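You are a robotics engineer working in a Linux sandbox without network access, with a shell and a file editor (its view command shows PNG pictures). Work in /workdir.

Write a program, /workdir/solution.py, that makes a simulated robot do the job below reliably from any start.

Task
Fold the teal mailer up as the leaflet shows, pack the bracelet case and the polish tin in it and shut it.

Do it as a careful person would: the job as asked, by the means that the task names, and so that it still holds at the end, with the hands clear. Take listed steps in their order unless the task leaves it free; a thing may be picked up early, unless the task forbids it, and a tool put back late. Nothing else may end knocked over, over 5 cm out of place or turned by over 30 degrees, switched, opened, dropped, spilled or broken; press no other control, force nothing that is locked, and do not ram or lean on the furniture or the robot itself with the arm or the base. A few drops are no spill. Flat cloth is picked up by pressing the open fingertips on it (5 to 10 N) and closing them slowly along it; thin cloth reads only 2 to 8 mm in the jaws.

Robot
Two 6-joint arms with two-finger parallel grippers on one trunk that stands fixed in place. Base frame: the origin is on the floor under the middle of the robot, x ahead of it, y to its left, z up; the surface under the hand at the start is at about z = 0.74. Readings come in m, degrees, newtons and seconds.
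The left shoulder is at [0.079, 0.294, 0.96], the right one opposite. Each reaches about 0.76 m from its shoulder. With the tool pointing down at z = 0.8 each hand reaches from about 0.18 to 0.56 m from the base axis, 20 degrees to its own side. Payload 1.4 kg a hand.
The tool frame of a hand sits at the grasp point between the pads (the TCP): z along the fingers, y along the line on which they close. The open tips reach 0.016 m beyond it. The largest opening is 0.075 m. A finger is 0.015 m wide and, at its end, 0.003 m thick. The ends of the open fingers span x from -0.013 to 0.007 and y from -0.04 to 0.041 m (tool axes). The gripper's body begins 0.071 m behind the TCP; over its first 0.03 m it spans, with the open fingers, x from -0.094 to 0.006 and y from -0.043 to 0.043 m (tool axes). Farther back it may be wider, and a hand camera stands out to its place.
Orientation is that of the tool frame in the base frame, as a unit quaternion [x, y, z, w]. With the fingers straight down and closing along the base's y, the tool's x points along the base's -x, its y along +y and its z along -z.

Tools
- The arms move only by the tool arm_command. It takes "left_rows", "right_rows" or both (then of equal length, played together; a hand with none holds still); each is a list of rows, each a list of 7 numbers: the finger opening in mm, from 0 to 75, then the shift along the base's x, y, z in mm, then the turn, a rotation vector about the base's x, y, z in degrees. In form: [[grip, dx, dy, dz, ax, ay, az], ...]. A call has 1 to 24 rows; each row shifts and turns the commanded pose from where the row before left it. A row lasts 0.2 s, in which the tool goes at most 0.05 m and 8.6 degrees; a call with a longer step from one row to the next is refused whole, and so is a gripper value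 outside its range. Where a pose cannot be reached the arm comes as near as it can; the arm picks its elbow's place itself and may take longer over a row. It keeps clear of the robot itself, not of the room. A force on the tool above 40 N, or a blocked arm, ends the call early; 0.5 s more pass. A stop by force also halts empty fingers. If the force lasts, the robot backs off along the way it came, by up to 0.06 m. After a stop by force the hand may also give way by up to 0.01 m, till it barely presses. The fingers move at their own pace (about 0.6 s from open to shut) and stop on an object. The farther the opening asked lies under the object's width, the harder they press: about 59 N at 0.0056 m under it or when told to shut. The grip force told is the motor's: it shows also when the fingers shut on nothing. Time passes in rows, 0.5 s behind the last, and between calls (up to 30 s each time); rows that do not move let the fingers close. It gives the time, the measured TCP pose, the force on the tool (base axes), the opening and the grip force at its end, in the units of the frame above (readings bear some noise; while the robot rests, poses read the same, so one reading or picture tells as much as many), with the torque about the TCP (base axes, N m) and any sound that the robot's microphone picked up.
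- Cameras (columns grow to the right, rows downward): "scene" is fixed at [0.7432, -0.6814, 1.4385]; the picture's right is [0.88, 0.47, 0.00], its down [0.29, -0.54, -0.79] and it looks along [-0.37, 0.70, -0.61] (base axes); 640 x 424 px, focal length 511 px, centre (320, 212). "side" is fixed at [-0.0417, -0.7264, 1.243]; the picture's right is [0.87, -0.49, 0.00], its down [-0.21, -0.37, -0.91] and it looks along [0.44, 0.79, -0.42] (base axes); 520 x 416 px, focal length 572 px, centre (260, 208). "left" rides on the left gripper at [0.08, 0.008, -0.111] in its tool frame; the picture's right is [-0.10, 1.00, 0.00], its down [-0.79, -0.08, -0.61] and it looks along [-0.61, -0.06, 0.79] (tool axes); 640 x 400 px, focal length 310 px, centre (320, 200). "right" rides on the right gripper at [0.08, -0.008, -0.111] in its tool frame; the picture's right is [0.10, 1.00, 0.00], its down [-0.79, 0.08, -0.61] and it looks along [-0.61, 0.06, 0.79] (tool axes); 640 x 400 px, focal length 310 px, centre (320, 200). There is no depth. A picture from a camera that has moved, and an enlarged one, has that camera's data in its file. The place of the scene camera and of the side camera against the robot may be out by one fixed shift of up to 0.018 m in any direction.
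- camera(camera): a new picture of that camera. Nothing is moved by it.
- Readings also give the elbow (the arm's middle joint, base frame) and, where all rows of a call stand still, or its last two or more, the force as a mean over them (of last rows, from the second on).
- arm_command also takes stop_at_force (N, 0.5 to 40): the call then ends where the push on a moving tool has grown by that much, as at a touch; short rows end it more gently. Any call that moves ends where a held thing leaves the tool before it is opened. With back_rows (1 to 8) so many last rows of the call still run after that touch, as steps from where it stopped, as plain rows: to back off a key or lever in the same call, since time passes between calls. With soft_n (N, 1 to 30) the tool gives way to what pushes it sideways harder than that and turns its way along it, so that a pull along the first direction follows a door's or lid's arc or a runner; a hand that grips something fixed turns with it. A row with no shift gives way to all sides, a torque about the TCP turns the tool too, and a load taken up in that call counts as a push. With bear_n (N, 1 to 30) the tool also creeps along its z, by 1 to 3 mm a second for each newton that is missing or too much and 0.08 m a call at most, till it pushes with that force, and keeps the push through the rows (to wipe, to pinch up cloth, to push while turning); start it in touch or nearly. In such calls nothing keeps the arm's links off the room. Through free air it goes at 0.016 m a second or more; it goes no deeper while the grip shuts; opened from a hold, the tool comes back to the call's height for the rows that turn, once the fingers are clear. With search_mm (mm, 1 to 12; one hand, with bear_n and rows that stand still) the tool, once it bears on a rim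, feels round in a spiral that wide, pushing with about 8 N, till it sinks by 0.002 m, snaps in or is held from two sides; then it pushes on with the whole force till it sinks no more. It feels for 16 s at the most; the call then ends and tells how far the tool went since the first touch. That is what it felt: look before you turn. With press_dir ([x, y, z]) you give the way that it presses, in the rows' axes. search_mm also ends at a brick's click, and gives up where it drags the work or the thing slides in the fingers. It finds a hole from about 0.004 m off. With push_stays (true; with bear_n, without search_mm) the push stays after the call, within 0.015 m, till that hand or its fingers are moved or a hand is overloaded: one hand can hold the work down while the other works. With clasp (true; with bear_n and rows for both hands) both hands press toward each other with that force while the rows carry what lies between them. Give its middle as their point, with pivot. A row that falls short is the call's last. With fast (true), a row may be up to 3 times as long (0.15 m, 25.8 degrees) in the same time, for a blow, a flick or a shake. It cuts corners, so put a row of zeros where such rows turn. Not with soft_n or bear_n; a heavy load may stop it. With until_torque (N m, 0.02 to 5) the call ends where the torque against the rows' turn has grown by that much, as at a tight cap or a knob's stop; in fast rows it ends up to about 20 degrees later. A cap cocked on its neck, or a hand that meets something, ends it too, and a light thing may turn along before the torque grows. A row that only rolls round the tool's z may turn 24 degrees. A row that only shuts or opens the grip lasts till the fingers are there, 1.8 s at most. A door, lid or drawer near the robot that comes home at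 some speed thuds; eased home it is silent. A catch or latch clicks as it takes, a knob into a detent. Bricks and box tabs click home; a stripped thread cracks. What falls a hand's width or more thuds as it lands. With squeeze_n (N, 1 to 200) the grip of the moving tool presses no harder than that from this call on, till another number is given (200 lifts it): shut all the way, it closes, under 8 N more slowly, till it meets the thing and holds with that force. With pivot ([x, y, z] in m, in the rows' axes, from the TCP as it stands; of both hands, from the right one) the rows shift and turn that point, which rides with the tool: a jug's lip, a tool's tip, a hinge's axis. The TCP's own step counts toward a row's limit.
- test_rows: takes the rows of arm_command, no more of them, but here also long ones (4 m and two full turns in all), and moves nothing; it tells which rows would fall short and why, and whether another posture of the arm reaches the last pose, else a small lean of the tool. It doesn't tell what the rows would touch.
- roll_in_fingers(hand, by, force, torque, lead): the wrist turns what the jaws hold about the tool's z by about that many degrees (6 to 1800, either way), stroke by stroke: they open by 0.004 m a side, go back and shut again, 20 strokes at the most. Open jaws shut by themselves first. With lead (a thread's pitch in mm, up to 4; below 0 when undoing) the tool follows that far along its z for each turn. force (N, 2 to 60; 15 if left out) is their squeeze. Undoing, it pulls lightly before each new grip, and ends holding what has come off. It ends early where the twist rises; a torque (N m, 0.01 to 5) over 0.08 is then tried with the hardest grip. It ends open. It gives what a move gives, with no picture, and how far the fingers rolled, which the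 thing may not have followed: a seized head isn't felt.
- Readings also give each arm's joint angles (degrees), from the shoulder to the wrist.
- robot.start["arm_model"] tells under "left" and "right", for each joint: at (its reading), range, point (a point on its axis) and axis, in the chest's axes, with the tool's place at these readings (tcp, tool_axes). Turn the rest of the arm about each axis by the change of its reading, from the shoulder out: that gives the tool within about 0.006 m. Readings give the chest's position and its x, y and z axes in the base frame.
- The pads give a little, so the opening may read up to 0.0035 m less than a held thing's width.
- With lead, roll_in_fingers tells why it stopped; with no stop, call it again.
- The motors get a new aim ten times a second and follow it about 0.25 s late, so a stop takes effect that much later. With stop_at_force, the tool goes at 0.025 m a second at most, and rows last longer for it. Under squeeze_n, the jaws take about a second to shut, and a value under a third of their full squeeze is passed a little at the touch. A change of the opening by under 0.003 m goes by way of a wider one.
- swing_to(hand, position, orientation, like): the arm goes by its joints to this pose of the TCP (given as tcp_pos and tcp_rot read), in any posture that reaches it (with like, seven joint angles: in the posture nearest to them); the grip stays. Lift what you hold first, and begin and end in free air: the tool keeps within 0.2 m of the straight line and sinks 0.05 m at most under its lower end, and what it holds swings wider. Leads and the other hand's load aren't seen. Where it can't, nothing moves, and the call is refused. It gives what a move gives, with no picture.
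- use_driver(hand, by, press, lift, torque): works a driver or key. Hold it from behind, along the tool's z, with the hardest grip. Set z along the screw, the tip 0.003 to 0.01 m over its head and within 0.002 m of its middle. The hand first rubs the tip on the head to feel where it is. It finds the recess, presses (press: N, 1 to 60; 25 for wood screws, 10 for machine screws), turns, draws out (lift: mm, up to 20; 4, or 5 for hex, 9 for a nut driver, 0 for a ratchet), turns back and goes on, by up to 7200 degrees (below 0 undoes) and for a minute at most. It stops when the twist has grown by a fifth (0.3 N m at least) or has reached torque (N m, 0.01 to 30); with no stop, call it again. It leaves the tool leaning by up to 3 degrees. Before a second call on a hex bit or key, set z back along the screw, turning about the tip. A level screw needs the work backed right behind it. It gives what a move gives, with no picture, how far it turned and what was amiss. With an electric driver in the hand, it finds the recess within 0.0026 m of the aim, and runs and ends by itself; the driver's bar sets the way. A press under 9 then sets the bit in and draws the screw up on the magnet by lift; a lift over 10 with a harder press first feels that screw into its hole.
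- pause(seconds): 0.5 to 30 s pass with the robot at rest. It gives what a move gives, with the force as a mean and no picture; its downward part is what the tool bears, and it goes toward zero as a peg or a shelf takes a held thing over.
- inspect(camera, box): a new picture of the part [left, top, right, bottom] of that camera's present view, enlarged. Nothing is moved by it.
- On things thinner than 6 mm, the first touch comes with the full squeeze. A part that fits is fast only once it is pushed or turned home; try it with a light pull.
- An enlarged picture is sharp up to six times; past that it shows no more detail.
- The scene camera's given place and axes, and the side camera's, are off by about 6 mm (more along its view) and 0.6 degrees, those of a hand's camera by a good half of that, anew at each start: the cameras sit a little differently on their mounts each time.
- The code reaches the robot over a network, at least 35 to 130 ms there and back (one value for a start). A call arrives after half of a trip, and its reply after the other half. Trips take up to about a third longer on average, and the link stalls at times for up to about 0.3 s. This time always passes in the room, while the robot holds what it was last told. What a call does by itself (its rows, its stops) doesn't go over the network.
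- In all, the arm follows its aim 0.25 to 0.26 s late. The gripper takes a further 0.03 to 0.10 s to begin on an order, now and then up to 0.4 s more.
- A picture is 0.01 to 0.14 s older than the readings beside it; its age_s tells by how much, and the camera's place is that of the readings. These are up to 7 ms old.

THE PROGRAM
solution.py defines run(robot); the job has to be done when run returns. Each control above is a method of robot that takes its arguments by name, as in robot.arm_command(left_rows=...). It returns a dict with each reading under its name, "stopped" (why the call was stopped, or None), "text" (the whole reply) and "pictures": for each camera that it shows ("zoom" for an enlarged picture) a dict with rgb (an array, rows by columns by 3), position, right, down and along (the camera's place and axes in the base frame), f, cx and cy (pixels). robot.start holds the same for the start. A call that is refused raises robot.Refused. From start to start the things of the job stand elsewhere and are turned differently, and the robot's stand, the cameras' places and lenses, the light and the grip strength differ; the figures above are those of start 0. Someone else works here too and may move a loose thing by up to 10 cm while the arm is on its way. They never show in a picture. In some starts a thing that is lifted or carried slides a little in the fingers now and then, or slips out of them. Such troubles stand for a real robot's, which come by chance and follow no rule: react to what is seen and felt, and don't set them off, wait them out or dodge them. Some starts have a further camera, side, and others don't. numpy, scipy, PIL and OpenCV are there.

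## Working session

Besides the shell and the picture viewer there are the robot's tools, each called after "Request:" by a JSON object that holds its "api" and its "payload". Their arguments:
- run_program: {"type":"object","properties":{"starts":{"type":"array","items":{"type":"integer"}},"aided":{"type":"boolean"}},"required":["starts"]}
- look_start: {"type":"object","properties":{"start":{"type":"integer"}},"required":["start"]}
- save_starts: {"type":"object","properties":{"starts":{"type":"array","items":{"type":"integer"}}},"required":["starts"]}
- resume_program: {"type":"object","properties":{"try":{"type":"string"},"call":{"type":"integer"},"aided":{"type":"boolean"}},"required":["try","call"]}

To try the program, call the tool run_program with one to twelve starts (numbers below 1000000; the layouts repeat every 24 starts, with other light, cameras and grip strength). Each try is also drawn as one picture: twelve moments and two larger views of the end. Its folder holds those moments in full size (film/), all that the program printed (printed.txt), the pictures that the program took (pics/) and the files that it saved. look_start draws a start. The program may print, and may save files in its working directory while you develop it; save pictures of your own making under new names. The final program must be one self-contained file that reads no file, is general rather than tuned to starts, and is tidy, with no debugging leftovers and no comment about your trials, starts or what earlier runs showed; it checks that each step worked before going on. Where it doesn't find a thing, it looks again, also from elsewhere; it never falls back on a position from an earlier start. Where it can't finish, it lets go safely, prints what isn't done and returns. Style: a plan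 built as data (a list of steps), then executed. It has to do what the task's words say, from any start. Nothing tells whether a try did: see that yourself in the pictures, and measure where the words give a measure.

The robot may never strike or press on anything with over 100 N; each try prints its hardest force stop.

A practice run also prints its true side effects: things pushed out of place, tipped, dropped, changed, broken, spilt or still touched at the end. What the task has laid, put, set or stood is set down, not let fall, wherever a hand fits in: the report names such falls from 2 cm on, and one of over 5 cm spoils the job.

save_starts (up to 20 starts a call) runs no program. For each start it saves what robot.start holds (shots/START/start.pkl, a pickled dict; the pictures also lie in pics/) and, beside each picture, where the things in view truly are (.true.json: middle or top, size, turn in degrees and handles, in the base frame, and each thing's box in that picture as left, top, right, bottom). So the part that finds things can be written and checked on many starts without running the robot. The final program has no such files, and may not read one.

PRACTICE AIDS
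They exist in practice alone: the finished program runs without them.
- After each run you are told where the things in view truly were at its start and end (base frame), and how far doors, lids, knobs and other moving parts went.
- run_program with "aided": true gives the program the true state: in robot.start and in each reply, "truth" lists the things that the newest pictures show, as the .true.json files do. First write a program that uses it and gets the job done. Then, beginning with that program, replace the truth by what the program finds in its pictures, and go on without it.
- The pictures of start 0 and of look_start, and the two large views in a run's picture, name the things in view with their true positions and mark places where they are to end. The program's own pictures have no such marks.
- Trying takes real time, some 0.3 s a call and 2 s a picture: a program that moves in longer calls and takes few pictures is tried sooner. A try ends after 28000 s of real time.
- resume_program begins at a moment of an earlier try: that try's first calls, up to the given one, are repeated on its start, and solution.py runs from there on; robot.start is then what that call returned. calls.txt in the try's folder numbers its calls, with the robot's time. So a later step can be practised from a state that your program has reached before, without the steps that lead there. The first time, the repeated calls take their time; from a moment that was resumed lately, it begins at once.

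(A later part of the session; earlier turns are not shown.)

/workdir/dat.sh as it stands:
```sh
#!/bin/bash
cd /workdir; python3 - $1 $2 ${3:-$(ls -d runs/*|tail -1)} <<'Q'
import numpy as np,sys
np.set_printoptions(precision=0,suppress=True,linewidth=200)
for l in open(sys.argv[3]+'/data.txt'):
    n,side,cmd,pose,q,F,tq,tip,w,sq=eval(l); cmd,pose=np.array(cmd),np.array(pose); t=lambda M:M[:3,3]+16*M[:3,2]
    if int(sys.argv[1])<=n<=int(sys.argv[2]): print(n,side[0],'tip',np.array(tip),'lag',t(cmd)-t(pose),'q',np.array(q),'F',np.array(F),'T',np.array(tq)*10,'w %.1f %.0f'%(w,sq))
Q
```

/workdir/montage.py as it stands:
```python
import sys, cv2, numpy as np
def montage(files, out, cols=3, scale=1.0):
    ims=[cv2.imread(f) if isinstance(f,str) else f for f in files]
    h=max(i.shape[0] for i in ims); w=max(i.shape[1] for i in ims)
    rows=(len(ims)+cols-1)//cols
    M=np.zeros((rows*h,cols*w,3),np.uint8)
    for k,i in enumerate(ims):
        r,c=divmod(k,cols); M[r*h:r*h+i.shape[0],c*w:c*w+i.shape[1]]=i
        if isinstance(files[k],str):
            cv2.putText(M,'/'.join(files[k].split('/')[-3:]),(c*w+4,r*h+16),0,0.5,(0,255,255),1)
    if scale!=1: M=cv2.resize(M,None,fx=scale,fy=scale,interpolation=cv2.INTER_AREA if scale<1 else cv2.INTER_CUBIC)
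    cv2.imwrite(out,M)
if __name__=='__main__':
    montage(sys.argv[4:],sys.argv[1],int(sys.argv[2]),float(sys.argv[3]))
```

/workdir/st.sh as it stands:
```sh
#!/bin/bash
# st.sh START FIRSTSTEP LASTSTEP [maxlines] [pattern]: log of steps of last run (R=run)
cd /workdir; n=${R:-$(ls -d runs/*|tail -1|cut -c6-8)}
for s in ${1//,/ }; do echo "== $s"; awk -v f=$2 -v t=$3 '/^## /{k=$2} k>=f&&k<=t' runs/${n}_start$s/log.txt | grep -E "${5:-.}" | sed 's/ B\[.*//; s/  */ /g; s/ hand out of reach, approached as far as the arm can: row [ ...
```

```bash
cd /workdir; for d in runs/071_start* runs/073_start*; do echo "$d $(awk '/^## /{k=$2} k<=10' $d/log.txt | grep -oE '\b(fs|ns)=[-0-9]+' | awk -F= '{a[$1]=$2} END{print "ns",a["ns"],"fs",a["fs"]}') | $(grep -E '>> c(79|84|85|87)' $d/log.txt | head -4 | sed 's/ F .*//; s/^[0-9]* >> //' | tr '\n' ';')"; done; ./st.sh 15 12 14 40 '>>|heard|!!'; ./st.sh 3,21 3 9 60 '>>|scan|!!|##'| grep -E "==|##|peak" | cut -c1-110
```

```text
runs/071_start15 ns 88 fs 76 | c84_85_44 wt=13 iw=5 fw=111 nfe=140 ffe=139 fs=70 ns=70 ;c84_92_24 wt=7 fw=114 iw=0 ffe=141 nfe=142 fs=67 ns=68 ;c85_108_22 fw=116 wt=3 iw=-1 nfe=140 fs=62 ns=63 ;c87_142_45 ;
runs/071_start18 ns 88 fs 73 | c84_85_44 wt=64 fw=93 ffe=113 nfe=113 fs=83 ns=83 ;c84_92_24 wt=70 iw=15 ffe=100 nfe=98 fs=86 ns=86 ;c85_108_22 wt=101 iw=28 ffe=91 nfe=91 fs=91 ns=90 ;c87_142_45 iw=41 ;
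runs/071_start19 ns 89 fs 78 | c84_85_44 wt=66 ffe=108 fs=84 ;c84_92_24 wt=90 iw=12 fs=89 ns=89 ;c85_108_22 wt=99 iw=28 ;c87_142_45 iw=45 ;
runs/071_start2 ns 86 fs 76 | c84_85_44 wt=7 iw=5 fw=112 nfe=141 ffe=139 fs=69 ns=70 ;c84_92_24 wt=2 fw=110 iw=1 ffe=135 nfe=137 ;c85_108_22 ;c87_142_45 ;
runs/071_start21 ns 87 fs 74 | c84_85_44 wt=7 iw=2 fw=112 nfe=140 ffe=140 fs=68 ns=69 ;c84_92_24 wt=4 fw=113 iw=1 ffe=139 nfe=140 ns=68 ;c85_108_22 fw=115 wt=1 iw=-1 fs=64 ns=64 ;c87_142_45 ;
runs/071_start3 ns 86 fs 74 | c84_85_44 wt=10 iw=7 fw=108 ffe=135 nfe=136 fs=70 ns=70 ;c84_92_24 wt=2 fw=110 iw=1 ffe=136 nfe=136 ;c85_108_22 fw=109 ffe=131 nfe=132 ;c87_142_45 fw=70 ;
runs/073_start15 ns 84 fs 77 | c79_75_36 wt=74 iw=7 fw=74 ffe=95 ;c84_92_24 wt=77 fw=87 nfe=104 ffe=119 fs=82 ns=85 ;c85_108_22 wt=85 iw=10 fw=90 ffe=126 fs=91 ns=90 ;c87_142_45 ;
runs/073_start18 ns 71 fs 84 | 
runs/073_start19 ns 87 fs 77 | c79_75_36 wt=77 iw=7 fw=72 ffe=94 ;c84_92_24 wt=79 fw=85 nfe=93 ffe=116 fs=82 ;c85_108_22 wt=87 iw=10 fw=88 nfe=95 ffe=123 fs=91 ns=89 ;c87_142_45 ;
runs/073_start2 ns 86 fs 76 | c79_75_36 wt=76 iw=7 fw=72 ffe=92 ;c84_92_24 fw=86 nfe=98 ffe=115 fs=82 ;c85_108_22 wt=86 iw=10 fw=90 nfe=97 ffe=122 fs=91 ns=89 ;c87_142_45 ;
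runs/073_start21 ns 87 fs 76 | c79_75_36 wt=76 iw=7 fw=74 ffe=97 ;c84_92_24 wt=79 iw=8 fw=87 nfe=91 ffe=121 fs=83 ;c85_108_22 wt=85 fw=90 nfe=93 ffe=129 fs=91 ;c87_142_45 ;
runs/073_start3 ns 86 fs 76 | c79_75_36 wt=66 iw=5 fw=82 ffe=97 ;c84_92_24 wt=75 iw=8 fw=91 nfe=99 ffe=117 fs=84 ;c85_108_22 wt=84 iw=13 fs=91 ns=89 ;c87_142_45 iw=14 ;
== 15
249 >> g72_14_3 iw=11 wt=11 fw=64 F [ 2 -2 4] tip [ 2 -88 85] w 1.2
251 >> g80_28_8 iw=15 wt=56 fw=36 F [ 3 -4 2] tip [ 1 -63 68] w 1.2
253 >> g76_44_8 wt=72 fw=30 F [ 3 -7 2] tip [ 2 -59 63] w 1.2
255 >> g60_68_5 wt=82 fw=27 F [ 2 -2 2] tip [ 3 -64 59] w 1.2
257 >> g42_90_4 wt=96 fw=19 F [ 1 -0 2] tip [ 4 -79 50] w 1.2
277 >> c62_58_42 wt=58 fw=61 F [-3 -1 -1] tip [ 3 -95 71] w 54.5
279 >> c79_75_36 wt=74 iw=7 fw=74 ffe=95 F [ 0 -1 1] tip [ 1 -64 61] w 52.1
281 >> c84_92_24 wt=77 fw=87 nfe=104 ffe=119 fs=82 ns=85 F [ 1 -1 5] tip [ 0 -55 53] w 37.5
283 >> c85_108_22 wt=85 iw=10 fw=90 ffe=126 fs=91 ns=90 F [ 2 -2 10] tip [ -0 -54 48] w 34.1
287 >> c86_122_38 F [ 1 -4 12] tip [ -4 -43 50] w 42.3
289 >> c87_142_45 F [ 4 -5 18] tip [ -3 -41 55] w 36.6
292 >> pinched wt=90 iw=2 fw=85 ffe=104 nfe=96 fs=88 F [-2 -1 20] tip [ -7 -48 59] w 0.0
!! trouble the fingers do not hold the double wall
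318 >> c62_58_42 fw=63 F [ 0 -1 -1] tip [ -2 -90 73] w 54.4
320 >> c79_75_36 wt=78 iw=6 fw=75 F [ 2 -2 1] tip [ -4 -59 59] w 52.6
322 >> c84_92_24 wt=87 iw=9 fw=90 ffe=105 nfe=108 fs=90 ns=91 F [ 6 -2 4] tip [ -6 -52 47] w 37.1
324 >> c85_108_22 iw=14 F [ 4 -3 9] tip [ -6 -53 46] w 33.1
328 >> c86_122_38 iw=16 ffe=99 nfe=105 F [ 3 -3 9] tip [-10 -41 46] w 41.8
330 >> c87_142_45 wt=60 iw=63 ffe=95 nfe=100 fs=88 F [ 2 -3 10] tip [-11 -39 40] w 36.7
333 >> pinched iw=105 wt=76 ffe=90 nfe=90 ns=89 tilt 1 F [-0 -0 -0] tip [ -1 -61 8] w 5.2
336 >> rubbed iw=102 wt=78 F [ 7 -5 27] tip [ -4 -61 3] w 6.2
 [342] heard: click, click
343 >> top wt=89 iw=91 F [ 4 -3 16] tip [ -6 -57 61] w 0.1
== 3
## 3 fold the near side up t=152
169 >> peak ns=144 nfe=-6 nbe=-7 F [ 4 -1 4] tip [ 21 -43 17] w 74.8
## 4 fold the far side up t=204
203 >> peak fs=141 ffe=-3 fbe=-4 F [-6 -0 1] tip [-21 -37 20] w 75.1
## 5 set the near side upright t=260
## 6 fold the near front ear in t=260
219 >> peak nfe=159 ns=77 F [1 1 1] tip [ 48 -16 7] w 32.1
## 7 fold the far front ear in t=290
233 >> peak ffe=151 fs=76 nfe=93 F [ 1 -1 1] tip [-44 -17 8] w 32.0
## 8 fold the near back ear in t=315
247 >> peak nbe=157 ns=78 F [-0 -0 1] tip [46 14 8] w 31.8
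## 9 fold the far back ear in t=343
261 >> peak fbe=153 F [-0 2 0] tip [-45 17 7] w 32.0
== 21
## 3 fold the near side up t=129
171 >> peak ns=146 nfe=-11 nbe=-11 F [ 5 -2 6] tip [ 21 -44 18] w 75.2
## 4 fold the far side up t=215
205 >> peak fs=141 ffe=-3 fbe=-4 F [-3 -0 1] tip [-22 -37 20] w 74.9
## 5 set the near side upright t=271
## 6 fold the near front ear in t=271
220 >> peak nfe=149 ns=73 F [-3 -1 2] tip [ 43 -15 8] w 32.1
## 7 fold the far front ear in t=295
234 >> peak ffe=153 fs=76 nfe=88 F [ 0 -1 1] tip [-44 -17 6] w 31.9
## 8 fold the near back ear in t=320
248 >> peak nbe=154 ns=78 F [ 2 1 -0] tip [45 15 8] w 32.0
## 9 fold the far back ear in t=348
262 >> peak fbe=155 F [0 0 2] tip [-44 17 7] w 31.7
```

```bash
cd /workdir; d=runs/073_start21; python3 montage.py pics/m.png 3 0.8 $d/v315* $d/v334* $d/v336* $d/v338* $d/v340* $d/v346*
```

```text
(no output)
```

View /workdir/pics/m.png

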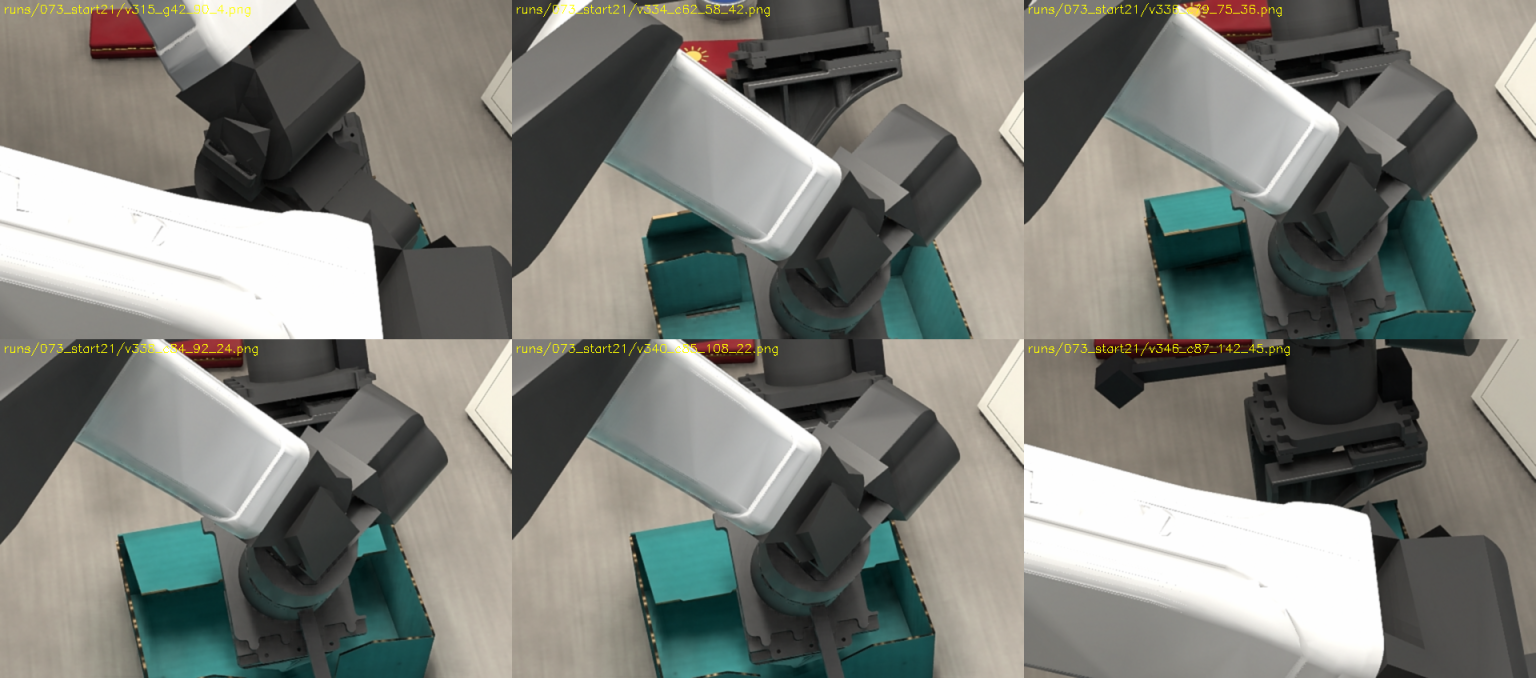

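```bash
cd /workdir; ./st.sh 18 8 9 60; ./st.sh 2 15 17 90
```

```text
== 18
## 8 fold the near back ear in t=322
235 right 0.84 ffe=91/87~1
241 >> peak nbe=82 ns=92 F [ 4 15 13] tip [55 48 13] w 33.7
 [242] stopped in row 6 (right hand): the held thing left the tool; the commanded pose is now the measured one
244 right 0.00 ns=84/77~5
245 scene 0.77
 scan nbe 70.0 true 46.9 margin 2.0
246 side 0.86
 scan nbe 50.0 true 46.9 margin 6.2
247 left 0.74
 scan nbe 47.5 true 46.9 margin 17.1
249 right 0.91
 scan nbe 50.0 true 46.9 margin 18.4
255 right 0.92 nbe=47/49~0
261 >> peak nbe=152 ns=71 F [-3 -2 3] tip [41 7 10] w 31.5
263 right 0.90
 scan nbe 92.5 true 89.8 margin 20.0
saved 264 t 378.1
## 9 fold the far back ear in t=378
269 right 0.90 nbe=90/91~1
275 >> peak fs=90 fbe=1 F [-2 -1 1] tip [-51 13 8] w 32.4
277 right 0.00 fs=84/75~5
278 scene 0.00 fs=84/75~5
279 side 0.00 fs=84/75~5
280 left 0.00 fs=84/75~5
282 right 0.00 fs=84/75~5
!! trouble the far back ear could not be seen
290 scene 0.00 fs=84/75~5
291 side 0.00 fs=84/75~5
 shapes [0]
292 scene 0.00 fs=84/75~5
293 side 0.00 fs=84/75~5
 search 0.9 [-18 354 80]
295 scene 0.86 wt=1/-4~3
300 right 0.85 wt=1/-4~3
306 >> peak F [2 1 2] tip [-49 15 9] w 31.9
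308 right 0.83 wt=1/-4~3
 scan fbe 0.0 true 1.3 margin 30.3
314 right 0.92 wt=1/-4~3
!! trouble the right hand did not get to its place
 [318] stopped in row 2 (right hand): the held thing left the tool; the commanded pose is now the measured one
326 scene 0.87 wt=1/-4~3 fbe=40/-0~1
327 side 0.72 wt=1/-4~3 fbe=40/-1~1
 shapes [158.5]
!! FAILED 9 fold the far back ear in the right hand did not get to its place
== 2
## 15 lift the back wall t=536
407 left 0.75
 [412] left OOR joint 4 at its end (1 is at the shoulder); short by 0.009 m and 5.0 degrees)
 [413] left OOR joint 4 at its end (1 is at the shoulder); short by 0.009 m and 6.0 degrees)
 [414] left OOR joint 4 at its end (1 is at the shoulder); short by 0.009 m and 5.0 degrees)
 [415] left OOR joint 4 at its end (1 is at the shoulder); short by 0.009 m and 5.0 degrees)
 [416] left OOR joint 4 at its end (1 is at the shoulder); short by 0.004 m and 0.0 degrees)
418 >> hoisted bw=44 tilt 44 F [ 1 -3 1] tip [86 32 75] w 1.3
 [419] left OOR joint 4 at its end (1 is at the shoulder); short by 0.003 m and 5.0 degrees)
426 left 0.92
 scan bw 15.0 true 16.5 margin 80.6
saved 426 t 567.9
## 16 fold the near wing t=568
 resync right 36.0 3.3
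432 right 0.88 bw=16/15~0
436 >> under nw=-1 F [4 0 0] tip [126 209 2] w 0.2
 trim [1.2 2.9 5.1] [1.3 3.7 2.7]
449 >> peak nw=167 tilt 15 F [-1 -2 1] tip [ 46 201 7] w 0.2
453 right 0.86
 scan nw 100.0 true 98.7 margin 9.1
saved 453 t 606.5
## 17 fold the far wing t=606
458 right 0.87
462 >> under F [ 2 4 -1] tip [-115 210 9] w 0.2
 trim [-2.9 -3.6 18.7] [ 0.7 -2.6 5.1]
475 >> peak bw=14 fw=8 nw=99 tilt 14 F [-2 -0 -0] tip [-48 203 4] w 0.2
479 right 0.00
480 scene 0.53 lid=-0/5~1
 scan fw 22.5 true 8.5 margin 3.6
481 side 0.00 lid=-0/5~1
482 left 0.49
 scan fw 22.5 true 8.5 margin 4.4
484 right 0.00
489 right 0.88 fw=8/15~2
493 >> under F [3 2 1] tip [-115 208 9] w 0.2
 trim [ 0.2 -5 21.4] [-0 -0.7 4.6]
505 >> peak fw=12 tilt 14 F [-2 -1 -1] tip [-46 201 2] w 0.2
509 right 0.00
510 scene 0.47 lid=-0/5~1
 scan fw 27.5 true 12.0 margin 3.1
511 side 0.00 lid=-0/5~1
512 left 0.50
 scan fw 27.5 true 12.0 margin 3.5
514 right 0.57
 scan fw 17.5 true 12.0 margin 12.1
519 right 0.93
523 >> under F [ 1 2 -0] tip [-113 210 7] w 0.2
 trim [ 0.4 -4.3 17.6] [ 2.8 -3.2 1.6]
536 >> peak tilt 15 F [-2 1 2] tip [-49 203 3] w 0.2
540 right 0.00
541 scene 0.54 lid=-0/5~1
 scan fw 25.0 true 10.8 margin 4.8
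542 side 0.00 lid=-0/5~1
543 left 0.52 lid=-0/4~1
 scan fw 25.0 true 10.8 margin 10.3
545 right 0.50 lid=-0/4~1
 scan fw 20.0 true 10.8 margin 9.1
550 right 0.92
554 >> under F [3 2 1] tip [-113 207 5] w 0.2
 trim [ 2.2 -4.5 17.2] [ 4.3 -2.8 0.6]
567 >> peak fw=16 tilt 16 F [-2 1 1] tip [-49 203 4] w 0.2
571 right 0.00
572 scene 0.76 lid=-0/4~1
 scan fw 17.5 true 16.2 margin 6.9
573 side 0.82
 scan fw 17.5 true 16.2 margin 22.1
574 left 0.88
 scan fw 17.5 true 16.2 margin 22.3
576 right 0.00
!! FAILED 17 fold the far wing it did not take
```

```bash
cd /workdir; ./st.sh 15 15 23 140 '>>|scan|!!|##|^ |saved' | cut -c1-140 | head -110
```

```text
== 15
## 15 lift the back wall t=503
 [354] right OOR joint 4 at its end (1 is at the shoulder); short by 0.009 m and 5.0 degrees)
 [355] right OOR joint 4 at its end (1 is at the shoulder); short by 0.007 m and 5.0 degrees)
 [356] right OOR joint 4 at its end (1 is at the shoulder); short by 0.007 m and 5.0 degrees)
 [357] right OOR joint 4 at its end (1 is at the shoulder); short by 0.007 m and 5.0 degrees)
360 >> hoisted bw=44 tilt 45 F [ 1 -3 1] tip [85 37 75] w 1.2
 [361] right OOR joint 4 at its end (1 is at the shoulder); short by 0.002 m and 5.0 degrees)
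 scan bw 17.5 true 16.4 margin 82.9
saved 368 t 536.4
## 16 fold the near wing t=536
377 >> under nw=-2 F [6 2 0] tip [127 207 3] w 0.0
 trim [-4.6 -0.6 3.4] [-0.9 2.3 3.4]
390 >> peak nw=172 tilt 15 F [2 0 2] tip [ 48 203 6] w 0.0
 scan nw 102.5 true 102.2 margin 9.4
saved 394 t 577.2
## 17 fold the far wing t=577
403 >> under F [4 2 0] tip [-112 211 10] w 0.0
 trim [-1.7 -4.9 16.7] [ 2.6 -2.9 5.1]
416 >> peak nw=102 tilt 16 F [-2 -0 -1] tip [-50 203 5] w 0.0
 scan fw 97.5 true 11.7 margin 0.5
 scan fw 12.5 true 11.7 margin 20.1
 scan fw 12.5 true 11.7 margin 20.1
 scan fw 10.0 true 11.7 margin 22.8
434 >> under F [ 0 2 -0] tip [-114 212 9] w 0.0
 trim [3.8 5.7 1.1] [-0.4 3.3 -2.5]
447 >> peak fw=172 tilt 16 F [-0 -0 5] tip [-47 197 9] w 0.0
 scan fw 102.5 true 102.2 margin 12.7
saved 451 t 658.2
## 18 fold the flap t=658
460 >> under F [-3 1 -2] tip [ 20 273 7] w 0.0
 trim [-2.1 6.9 -2.9] [ 2.7 0.5 -1.1]
471 >> peak flap=106 fw=102 tilt 15 F [-2 1 0] tip [ 12 233 36] w 0.0
 scan flap 65.0 true 60.8 margin 8.6
saved 475 t 693.4
## 19 fold the back wall up t=693
486 >> up lid=24 bw=90 nbe=90 F [ 3 3 -0] tip [ 4 27 161] w 0.0
saved 490 t 723.3
## 20 pack the bracelet case t=723
 thing bra 0.84 [ 383 -453] err [-4 -2 0] tilt 0
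 thing bra 0.81 [ 383 -453] err [-4 -2 0] tilt 0
 in hand 0.7 [-3.2 -1.2 0 ] 41.4
510 >> set F [0 0 1] tip [ 4 26 9] w 41.4
 thing bra 0.89 [ 391 -122] err [ 5 -2 -2] tilt 0
saved 515 t 749.4
## 21 pack the polish tin t=749
 thing pol 0.83 [ 497 -392] err [ 2 -2 0] tilt 0
 thing pol 0.84 [ 498 -393] err [ 3 -3 0] tilt 0
 in hand 0.8 [-1.6 -1.6 0 ] 50.4
535 >> set F [-0 -0 1] tip [ 1 -28 2] w 50.4
 thing pol 0.81 [ 371 -172] err [ 4 1 -2] tilt 0
saved 540 t 776.6
## 22 lead the lid over and tuck the flap in t=777
549 >> a47 lid=43 bw=90 nbe=90 F [-0 0 2] tip [-2 44 90] w 74.9
555 >> cradle lid=62 F [2 1 1] tip [ 0 43 65] w 74.9
 trim [ 2.5 1.8 -5.2] [-0 -2.8 3.5]
564 >> bent flap=107 lid=56 F [ 1 -1 -2] tip [ 1 -57 68] w 0.0
 trim [-7.4 8.1 7.7] [-1.3 2.1 0.5] [ 1.2 -1.4 -3.1] [ 0.1 -0.8 -1.9]
567 >> in flap=110 lid=62 F [-0 -4 -0] tip [ -1 -63 61] w 0.0
 trim [-5.7 14.5 8.5] [1.1 7.8 2.1] [ 4.6 -1.1 -16.1] [ 2.6 1.3 -10.6]
569 >> off lid=66 flap=99 F [3 3 4] tip [-3 32 67] w 74.9
572 >> down lid=85 flap=50 F [ 0 -0 2] tip [-5 28 49] w 74.9
576 >> free flap=52 lid=49 nbe=88 bw=50 
 shapes [112.3 57.9 262.8]
594 >> a47 lid=56 nw=110 fw=110 bw=67 nbe=116 ns=91 F [3 6 6] tip [ -3 54 116] w 74.9
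600 >> cradle nbe=111 fbe=111 nw=115 fw=114 F [4 3 3] tip [ 0 37 71] w 74.9
 trim [ 1.9 6.1 -12.5] [-0.2 2.7 -3.2]
 search 0.5 [ -12 374 -208]
 search 0.4 [ -48 390 -184]
615 >> bent lid=51 bw=46 flap=109 nbe=89 nw=102 fbe=94 fw=102 F [-0 -0 -1] tip [ -2 -52 68] w 0.0
 trim [-3.5 3.5 5.6] [ 1.8 -0.9 0.4] [ 3.5 -1.1 -12.9] [ 0.9 -1.4 2 ]
618 >> in lid=58 bw=28 flap=98 F [-1 -1 2] tip [ -3 -50 64] w 0.0
 trim [ 0.6 -0.1 2.5] [ 3.1 -2.6 -1.1] [-0.1 -0.4 5.8] [-1.9 -0.1 11.9]
620 >> off lid=49 bw=44 flap=65 F [ 2 1 -1] tip [ 0 34 50] w 74.9
623 >> down F [1 0 0] tip [-2 35 36] w 74.9
627 >> free flap=57 lid=36 bw=35 
 shapes [0 0 0]
 search 0.4 [ -9 378 -244]
 search 0.5 [ -48 434 -284]
saved 642 t 875.6
## 23 press the lid shut t=876
 search 0.5 [ -9 378 -244]
 search 0.5 [ -48 438 -288]
653 >> home F [ 1 -2 0] tip [ 2 -54 53] w 0.1
 shapes [0 0 0]
 search 0.3 [ -36 430 -188]
 search 0.5 [ 42 502 -372]
 boxed right 98.3 58.1 80.5 57.8
674 >> end lid=36 
 boxed scene 100.0 100.0 43.5 64.8
 boxed side 92.2 65.8 43.7 77.3
 search 0.4 [ -9 378 -244]
 search 0.5 [ -48 446 -296]
687 >> home F [ 0 -0 -0] tip [ 1 -54 52] w 0.0
 shapes [0 0 0]
 search 0.3 [ -33 422 -184]
 search 0.5 [ -48 522 -372]
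 boxed right 97.8 58.3 80.8 58.9
708 >> end lid=36 
 boxed scene 100.0 100.0 44.4 63.7
 boxed side 92.4 65.9 43.9 76.8
!! FAILED 23 press the lid shut it did not take
```

```bash
cd /workdir; d=runs/073_start15; python3 montage.py pics/m.png 3 0.8 $d/v555* $d/v564* $d/v567* $d/v569* $d/v572* $d/v576*; ./dat.sh 553 572 $d | cut -c1-170
```

```text
553 l tip [-0. 44. 65.] lag [ -2.   3. -11.] q [38. 51. 79. 25. 56. 31.] F [-2.  2.  1.] T [-1.  0. -0.] w 74.9 0
554 l tip [ 0. 43. 65.] lag [-2.  1. -8.] q [38. 51. 79. 25. 56. 31.] F [-1.  1.  1.] T [-1. -0. -0.] w 74.9 0
556 r tip [   4. -114.  108.] lag [ 3. -2.  7.] q [  0.  12. 119.  42.  79.  14.] F [-4.  0. -0.] T [ 1. -1.  1.] w 0.0 40
558 r tip [   3. -100.   82.] lag [ 2. -1.  1.] q [  3.  15. 122.  35.  80.  16.] F [1. 0. 2.] T [0. 1. 0.] w 0.0 40
559 r tip [   2. -100.   81.] lag [ 4. -2.  3.] q [  3.  16. 122.  35.  80.  16.] F [-2.  1. -1.] T [-0. -0. -0.] w 0.0 40
560 r tip [  3. -83.  72.] lag [ 3. -0.  4.] q [  6.  18. 122.  33.  80.  19.] F [-1. -1.  1.] T [0. 1. 0.] w 0.0 40
560 l tip [-0. 40. 65.] lag [-2.  1. -2.] q [38. 51. 79. 26. 57. 32.] F [ 2. -1. -1.] T [-1. -0.  0.] w 74.9 0
561 r tip [  3. -72.  65.] lag [6. 2. 6.] q [  8.  20. 121.  32.  81.  21.] F [-5. -3.  0.] T [ 1. -0.  1.] w 0.0 40
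561 l tip [ 1. 41. 67.] lag [-2.  0. -1.] q [38. 51. 79. 26. 57. 32.] F [ 1.  0. -0.] T [-1. -0. -0.] w 74.9 0
562 r tip [  3. -61.  64.] lag [9. 6. 8.] q [ 10.  21. 119.  33.  82.  23.] F [-2. -2. -1.] T [0. 0. 0.] w 0.0 40
562 l tip [ 1. 41. 69.] lag [-1. -1. -2.] q [38. 51. 79. 27. 57. 32.] F [0. 1. 1.] T [-1. -1. -0.] w 74.9 0
563 r tip [  1. -57.  68.] lag [10.  7.  8.] q [ 11.  21. 118.  34.  82.  24.] F [-2. -1. -2.] T [0. 0. 0.] w 0.0 40
563 l tip [-0. 40. 71.] lag [-2. -1. -4.] q [38. 51. 78. 27. 57. 32.] F [1. 2. 0.] T [-1. -0.  0.] w 74.9 0
565 r tip [ -1. -56.  65.] lag [8. 8. 7.] q [ 11.  22. 118.  33.  83.  24.] F [-2. -2. -0.] T [ 2. -0. -0.] w 0.0 40
565 l tip [-2. 36. 74.] lag [ -4.  -2. -20.] q [41. 52. 71. 36. 64. 31.] F [-4.  7.  6.] T [-2.  1.  0.] w 74.8 0
566 r tip [ -1. -63.  61.] lag [10. 15.  9.] q [ 11.  22. 118.  33.  84.  24.] F [-1. -4. -0.] T [ 2. -1.  0.] w 0.0 39
566 l tip [-3. 33. 69.] lag [ -5.   2. -34.] q [41. 53. 71. 35. 65. 31.] F [2. 4. 6.] T [-3.  1. -1.] w 74.8 0
568 r tip [   4. -123.  102.] lag [ 4. -3.  8.] q [ -1.  12. 121.  41.  80.  12.] F [ 0.  1. -2.] T [-0. -1. -1.] w 0.0 40
568 l tip [-3. 32. 67.] lag [ -1.   5. -20.] q [42. 54. 70. 36. 66. 31.] F [-2.  4.  4.] T [-2.  1. -0.] w 74.9 0
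570 l tip [-4. 28. 48.] lag [  0.  11. -18.] q [42. 56. 70. 33. 66. 31.] F [ 2. -2.  3.] T [-1.  1. -0.] w 74.9 0
```

View /workdir/pics/m.png

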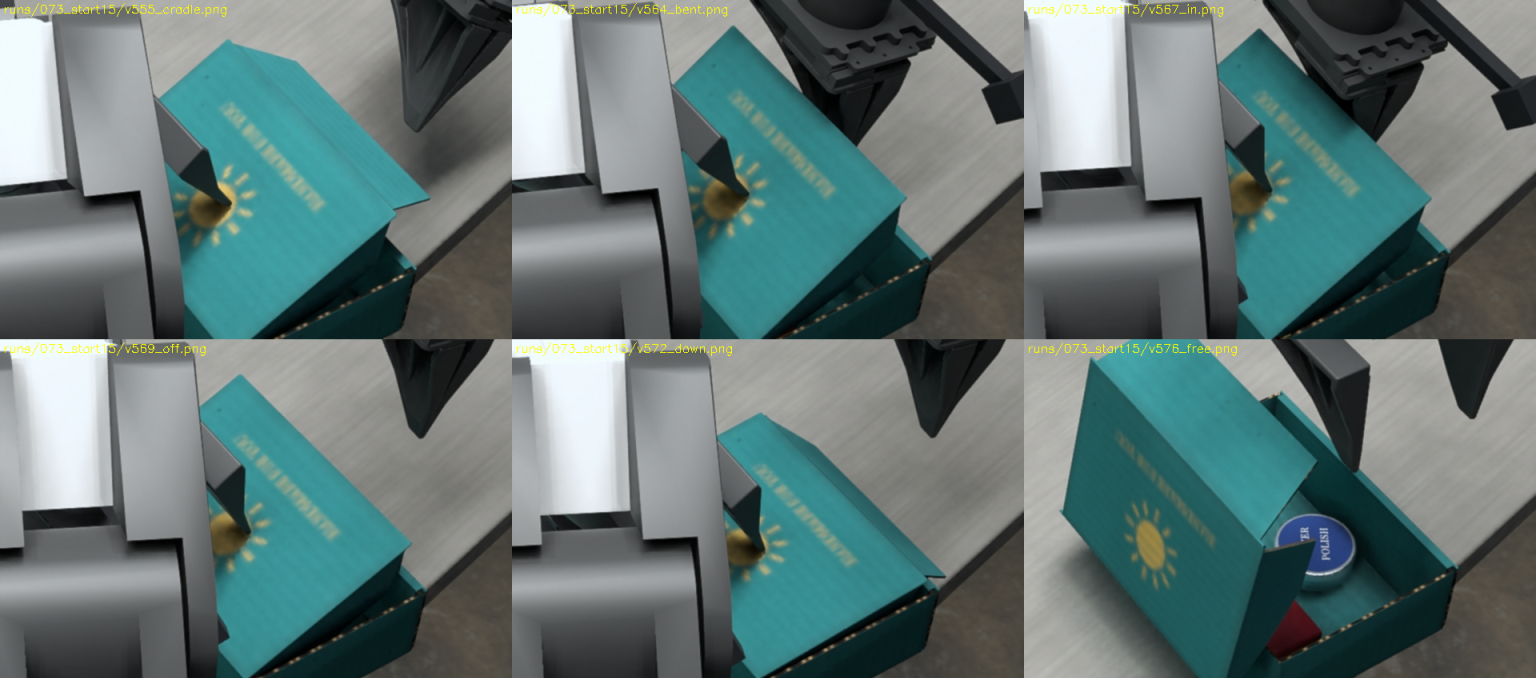

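```bash
cd /workdir; d=runs/073_start2; e=runs/073_start18; f=runs/073_start15; python3 montage.py pics/m.png 3 0.8 $d/v462* $d/v475* $d/o458* $f/v403* $f/v416* $f/v447*; ./dat.sh 459 474 $d | grep " r tip" | cut -c1-170;  ./dat.sh 431 446 $f | grep " l tip" | cut -c1-170; grep -E "^4(5[0-9]|7[0-9]|8[0-9]) " $d/log.txt | cut -c1-140
```

```text
459 r tip [-114.  238.    9.] lag [-1. -4. -4.] q [10. 53. 87. 14. 62. 24.] F [1. 0. 2.] T [-0.  1. -0.] w 0.2 45
460 r tip [-113.  242.    5.] lag [-2. -4. -4.] q [10. 53. 88. 14. 62. 24.] F [-0.  0.  1.] T [ 0.  1. -0.] w 0.2 45
461 r tip [-115.  210.    9.] lag [-2.  5. -2.] q [14. 54. 86. 13. 65. 28.] F [-2. -4. -1.] T [ 1. -1.  1.] w 0.2 45
467 r tip [-111.  200.   16.] lag [-0.  3.  6.] q [15. 53. 85. 14. 64. 29.] F [-2. -2. -1.] T [-0. -0.  0.] w 0.2 45
468 r tip [-97. 194.  29.] lag [1. 1. 6.] q [15. 51. 85. 18. 62. 29.] F [-1. -1. -1.] T [-0. -0. -0.] w 0.2 45
469 r tip [-89. 197.  36.] lag [-2. -2. -1.] q [15. 51. 82. 24. 61. 27.] F [-2. -1.  1.] T [-0. -0. -0.] w 0.2 44
470 r tip [-71. 203.  27.] lag [-1. -1. -2.] q [15. 52. 82. 28. 60. 24.] F [-2. -0.  3.] T [-0.  1. -0.] w 0.2 44
471 r tip [-58. 204.  16.] lag [-1. -2. -2.] q [15. 52. 85. 28. 60. 23.] F [-5. -1.  2.] T [ 1. -0. -0.] w 0.2 45
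472 r tip [-49. 205.   4.] lag [ 0. -1. -4.] q [15. 52. 88. 25. 61. 24.] F [ 2. -0.  1.] T [-1.  1.  0.] w 0.2 44
473 r tip [-49. 203.   5.] lag [-0. -0. -0.] q [16. 52. 88. 24. 62. 24.] F [ 6.  0. -1.] T [0. 0. 1.] w 0.2 45
431 l tip [-113.  243.   12.] lag [-1. -0. -7.] q [11. 58. 76. 24. 59. 15.] F [0. 0. 0.] T [0. 0. 0.] w 0.0 44
432 l tip [-114.  241.    5.] lag [-2.  1. -7.] q [12. 59. 76. 23. 59. 14.] F [1. 0. 2.] T [-0.  1. -0.] w 0.0 44
433 l tip [-114.  212.    9.] lag [-2. -7. -2.] q [15. 59. 76. 22. 61. 18.] F [ 0.  2. -0.] T [-1.  1. -1.] w 0.0 44
439 l tip [-114.  210.   13.] lag [ -6. -13.   9.] q [16. 58. 76. 23. 63. 19.] F [ 9.  1. -4.] T [ 1. -0.  0.] w 0.0 44
440 l tip [-108.  208.   29.] lag [-16. -20.   8.] q [16. 55. 77. 25. 63. 19.] F [ 4.  2. -3.] T [ 1. -1.  0.] w 0.0 44
441 l tip [-98. 205.  34.] lag [-25. -20.   2.] q [17. 54. 76. 30. 63. 18.] F [ 5.  4. -2.] T [ 0. -1.  0.] w 0.0 44
442 l tip [-63. 181.  35.] lag [-12.   2.  -9.] q [19. 54. 78. 33. 59. 17.] F [-7.  2.  3.] T [ 0. -1.  1.] w 0.0 44
443 l tip [-49. 194.  18.] lag [ -6.   6. -11.] q [18. 54. 81. 32. 58. 14.] F [ 1. -1.  1.] T [-0.  1.  0.] w 0.0 44
444 l tip [-46. 196.   9.] lag [ -4.  11. -20.] q [17. 55. 82. 30. 58. 14.] F [ 2. -0.  5.] T [-0.  0. -0.] w 0.0 44
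445 l tip [-46. 197.   9.] lag [ -4.  14. -22.] q [17. 55. 82. 30. 57. 14.] F [-1. -0.  4.] T [0. 1. 0.] w 0.0 44
453 right 0.86 B[  1. 414. 124.] err[-1.  7. -3.] d[9. 2. 0.] 0.3
458 right 0.87 B[  1. 414. 124.] err[-2. 10. -9.] d[ 1. -7.  6.] 0.8
475 >> peak bw=14 fw=8 nw=99 tilt 14 F [-2. -0. -0.] tip [-48. 203.   4.] w 0.2
479 right 0.00 B[  7. 395. 130.] err[ -8.  29. -15.] d[-0.  0. -2.] 0.2
480 scene 0.53 lid=-0/5~1 B[  7. 395. 130.] err[ -4.  18. -14.]
481 side 0.00 lid=-0/5~1 B[  7. 395. 130.] err[ -4.  18. -14.]
482 left 0.49 B[  7. 395. 130.] err[ -3.  17. -14.] d[2. 1. 1.] 1.2
484 right 0.00 B[  7. 395. 130.] err[ -3.  17. -14.] d[-0.  0.  0.] 0.0
489 right 0.88 fw=8/15~2 B[  7. 396. 130.] err[ -5.  12. -13.] d[-11.  -0.  -1.] 1.3
```

View /workdir/pics/m.png

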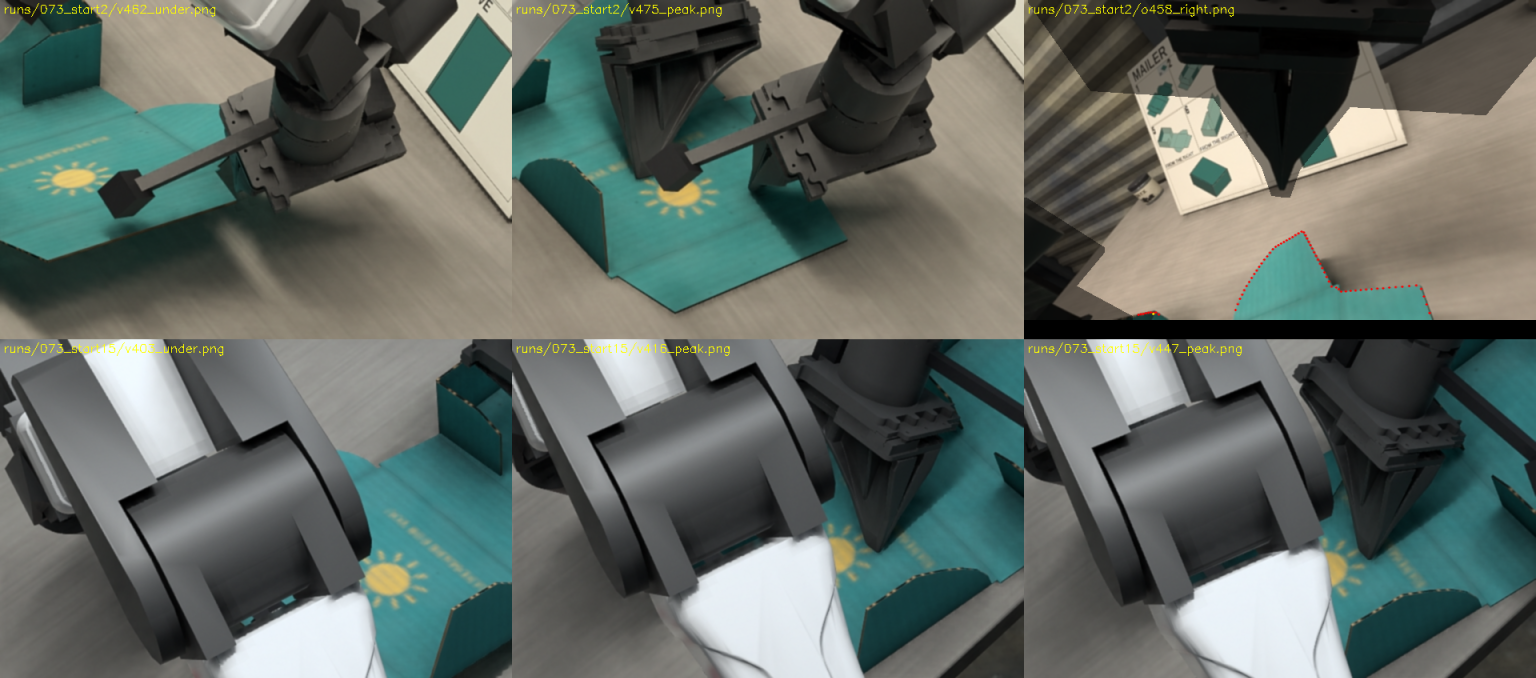

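```bash
cd /workdir; e=runs/073_start18; python3 montage.py pics/m.png 3 0.8 $e/o235* $e/v241* $e/o269* $e/v275* $e/o300* $e/v306*; ./dat.sh 234 242 $e | cut -c1-170;  ./dat.sh 265 276 $e | cut -c1-170; ./dat.sh 301 306 $e | cut -c1-170; ./dat.sh 315 319 $e | cut -c1-170; grep -E "^(235|244|269|277|300|308|314) " $e/log.txt | cut -c1-140; grep -n "stopped" $e/log.txt
```

```text
234 r tip [ 90. 100.  81.] lag [-3. -1.  4.] q [ 38.  15. 124.  31.  60. -79.] F [ 2.  2. -0.] T [-0.  0. -0.] w 55.6 0
236 r tip [91. 99. 10.] lag [-3. -2.  0.] q [ 38.  26. 131.  12.  59. -80.] F [ 0. -1.  6.] T [-2.  1.  0.] w 55.6 0
237 r tip [91. 99. 10.] lag [-5. -3. -0.] q [ 38.  26. 132.  12.  59. -80.] F [2. 0. 4.] T [-1.  1.  0.] w 55.6 0
238 r tip [51. 53. 12.] lag [ 2. 39. -7.] q [ 40.  45.  94.  46.  60. -83.] F [ -3. -17.  10.] T [10.  0.  5.] w 33.7 10
239 r tip [55. 48. 13.] lag [  8.  48. -10.] q [ 42.  46.  92.  48.  61. -82.] F [ -4. -17.  12.] T [10. -8.  6.] w 33.7 11
242 r tip [59. 59. 14.] lag [ 34. -10.  67.] q [ 40.  46.  94.  49.  58. -84.] F [1. 0. 0.] T [0. 1. 0.] w 31.5 0
265 l tip [  2. -83.  39.] lag [ -7.   7. -31.] q [  9.  36. 108.  29.  61.  12.] F [ 4.  0. -0.] T [-0.  0. -0.] w 0.0 43
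266 l tip [  6. -84.  26.] lag [ -7.   9. -31.] q [  9.  37. 110.  26.  61.  12.] F [-1. -0.  1.] T [-0.  0.  0.] w 0.0 44
267 l tip [  1. -96.   2.] lag [ -7.  10. -34.] q [  9.  40. 110.  23.  65.  11.] F [ 0. -1.  3.] T [-0.  1. -1.] w 0.0 44
268 r tip [-94. 102.  85.] lag [-5. -8.  0.] q [ 25.  50.  67.  51.  61. -48.] F [-7. -3. -2.] T [ 1. -1.  1.] w 55.3 0
270 r tip [-97. 102.  13.] lag [-8. -7. -3.] q [ 25.  58.  69.  40.  61. -48.] F [-6. -2.  1.] T [-0.  1.  0.] w 55.3 0
271 r tip [-92. 106.   7.] lag [-11. -11.  -0.] q [ 25.  57.  74.  37.  61. -48.] F [6. 2. 0.] T [-0. -0. -0.] w 55.3 0
272 r tip [-56.  14.  11.] lag [-8. -3. -1.] q [ 41.  51.  85.  14.  85. -11.] F [-4. -3.  0.] T [ 0. -1.  0.] w 32.6 0
273 r tip [-52.  13.   8.] lag [-15.  -8.  -4.] q [ 42.  50.  88.  11.  85. -10.] F [4. 3. 0.] T [-0.  0.  0.] w 32.4 0
276 r tip [-32.  65.  76.] lag [-6. -5.  6.] q [ 36.  36.  95.  23.  78. -13.] F [ 1.  1. -2.] T [ 1. -1. -0.] w 32.5 0
301 r tip [-28.  81.  12.] lag [ 0. -1. -4.] q [ 42.  33. 120.  -4.  88.  10.] F [-1. -2.  3.] T [-1.  1.  0.] w 31.8 0
302 r tip [-29.  81.   9.] lag [ 1. -2. -5.] q [ 42.  34. 121.  -4.  88.  10.] F [ 0. -0.  2.] T [-1.  1. -0.] w 31.8 0
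303 r tip [-50.  17.  11.] lag [ 3.  0. -2.] q [ 46.  44. 101.   6.  95.  10.] F [-2. -2.  1.] T [ 0. -0. -0.] w 31.8 0
304 r tip [-49.  15.   9.] lag [ 2.  1. -6.] q [ 46.  44. 100.   6.  95.  10.] F [-2. -1.  2.] T [0. 0. 0.] w 31.8 0
315 r tip [-89. 112.  15.] lag [-0.  2. -5.] q [ 27.  38. 109.  12.  66. -25.] F [ 0. -1.  1.] T [-1.  1. -0.] w 54.6 0
316 r tip [-87. 111.   9.] lag [ 0.  2. -4.] q [ 28.  39. 109.  11.  66. -25.] F [-0.  0.  1.] T [-0.  0.  0.] w 54.6 0
317 r tip [-45.  64.   8.] lag [26. 44. -2.] q [ 46.  42. 101.  18.  98.  11.] F [-10. -12.  11.] T [ 6. -2. -2.] w 32.2 4
318 l tip [ 13. -93.   6.] lag [ 5.  7. -7.] q [11. 45. 99. 40. 65. -8.] F [1. 0. 1.] T [-0.  1.  0.] w 11.8 0
319 l tip [ 10. -96.   4.] lag [ 2.  5. -5.] q [11. 45. 99. 39. 66. -8.] F [2. 0. 4.] T [-0.  0. -0.] w 11.9 0
235 right 0.84 ffe=91/87~1 B[  0. 374.  50.] err[ 1. -5. -0.] d[-5. -4.  2.] 0.3
244 right 0.00 ns=84/77~5 B[ -1. 392.  71.] err[  2. -23. -21.] d[1. 0. 0.] 0.2
269 right 0.90 nbe=90/91~1 B[  0. 393.  69.] err[1. 1. 4.] d[ 5.  4. -1.] 0.4
277 right 0.00 fs=84/75~5 B[-19. 356.  76.] err[20. 38. -3.] d[-2. -1.  1.] 0.3
300 right 0.85 wt=1/-4~3 B[-19. 357.  77.] err[ 1. -0.  1.] d[3. 2. 1.] 0.1
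308 right 0.83 wt=1/-4~3 B[-19. 357.  77.] err[1. 2. 1.] d[ 1. -1. -1.] 0.1
314 right 0.92 wt=1/-4~3 B[-19. 357.  77.] err[1. 1. 3.] d[-4.  3.  0.] 0.5
38:  [87] stopped in row 8 (right hand): the force on the tool passed its limit at 40 N (the readings are from after the stop); the commanded pose is now the measured one
39:!! trouble stopped in row 8 (right hand): the force on the tool passed its limit at 40 N (the readings are from after the stop); the commanded pose is now the measured one
97:  [242] stopped in row 6 (right hand): the held thing left the tool; the commanded pose is now the measured one
134:  [318] stopped in row 2 (right hand): the held thing left the tool; the commanded pose is now the measured one
```

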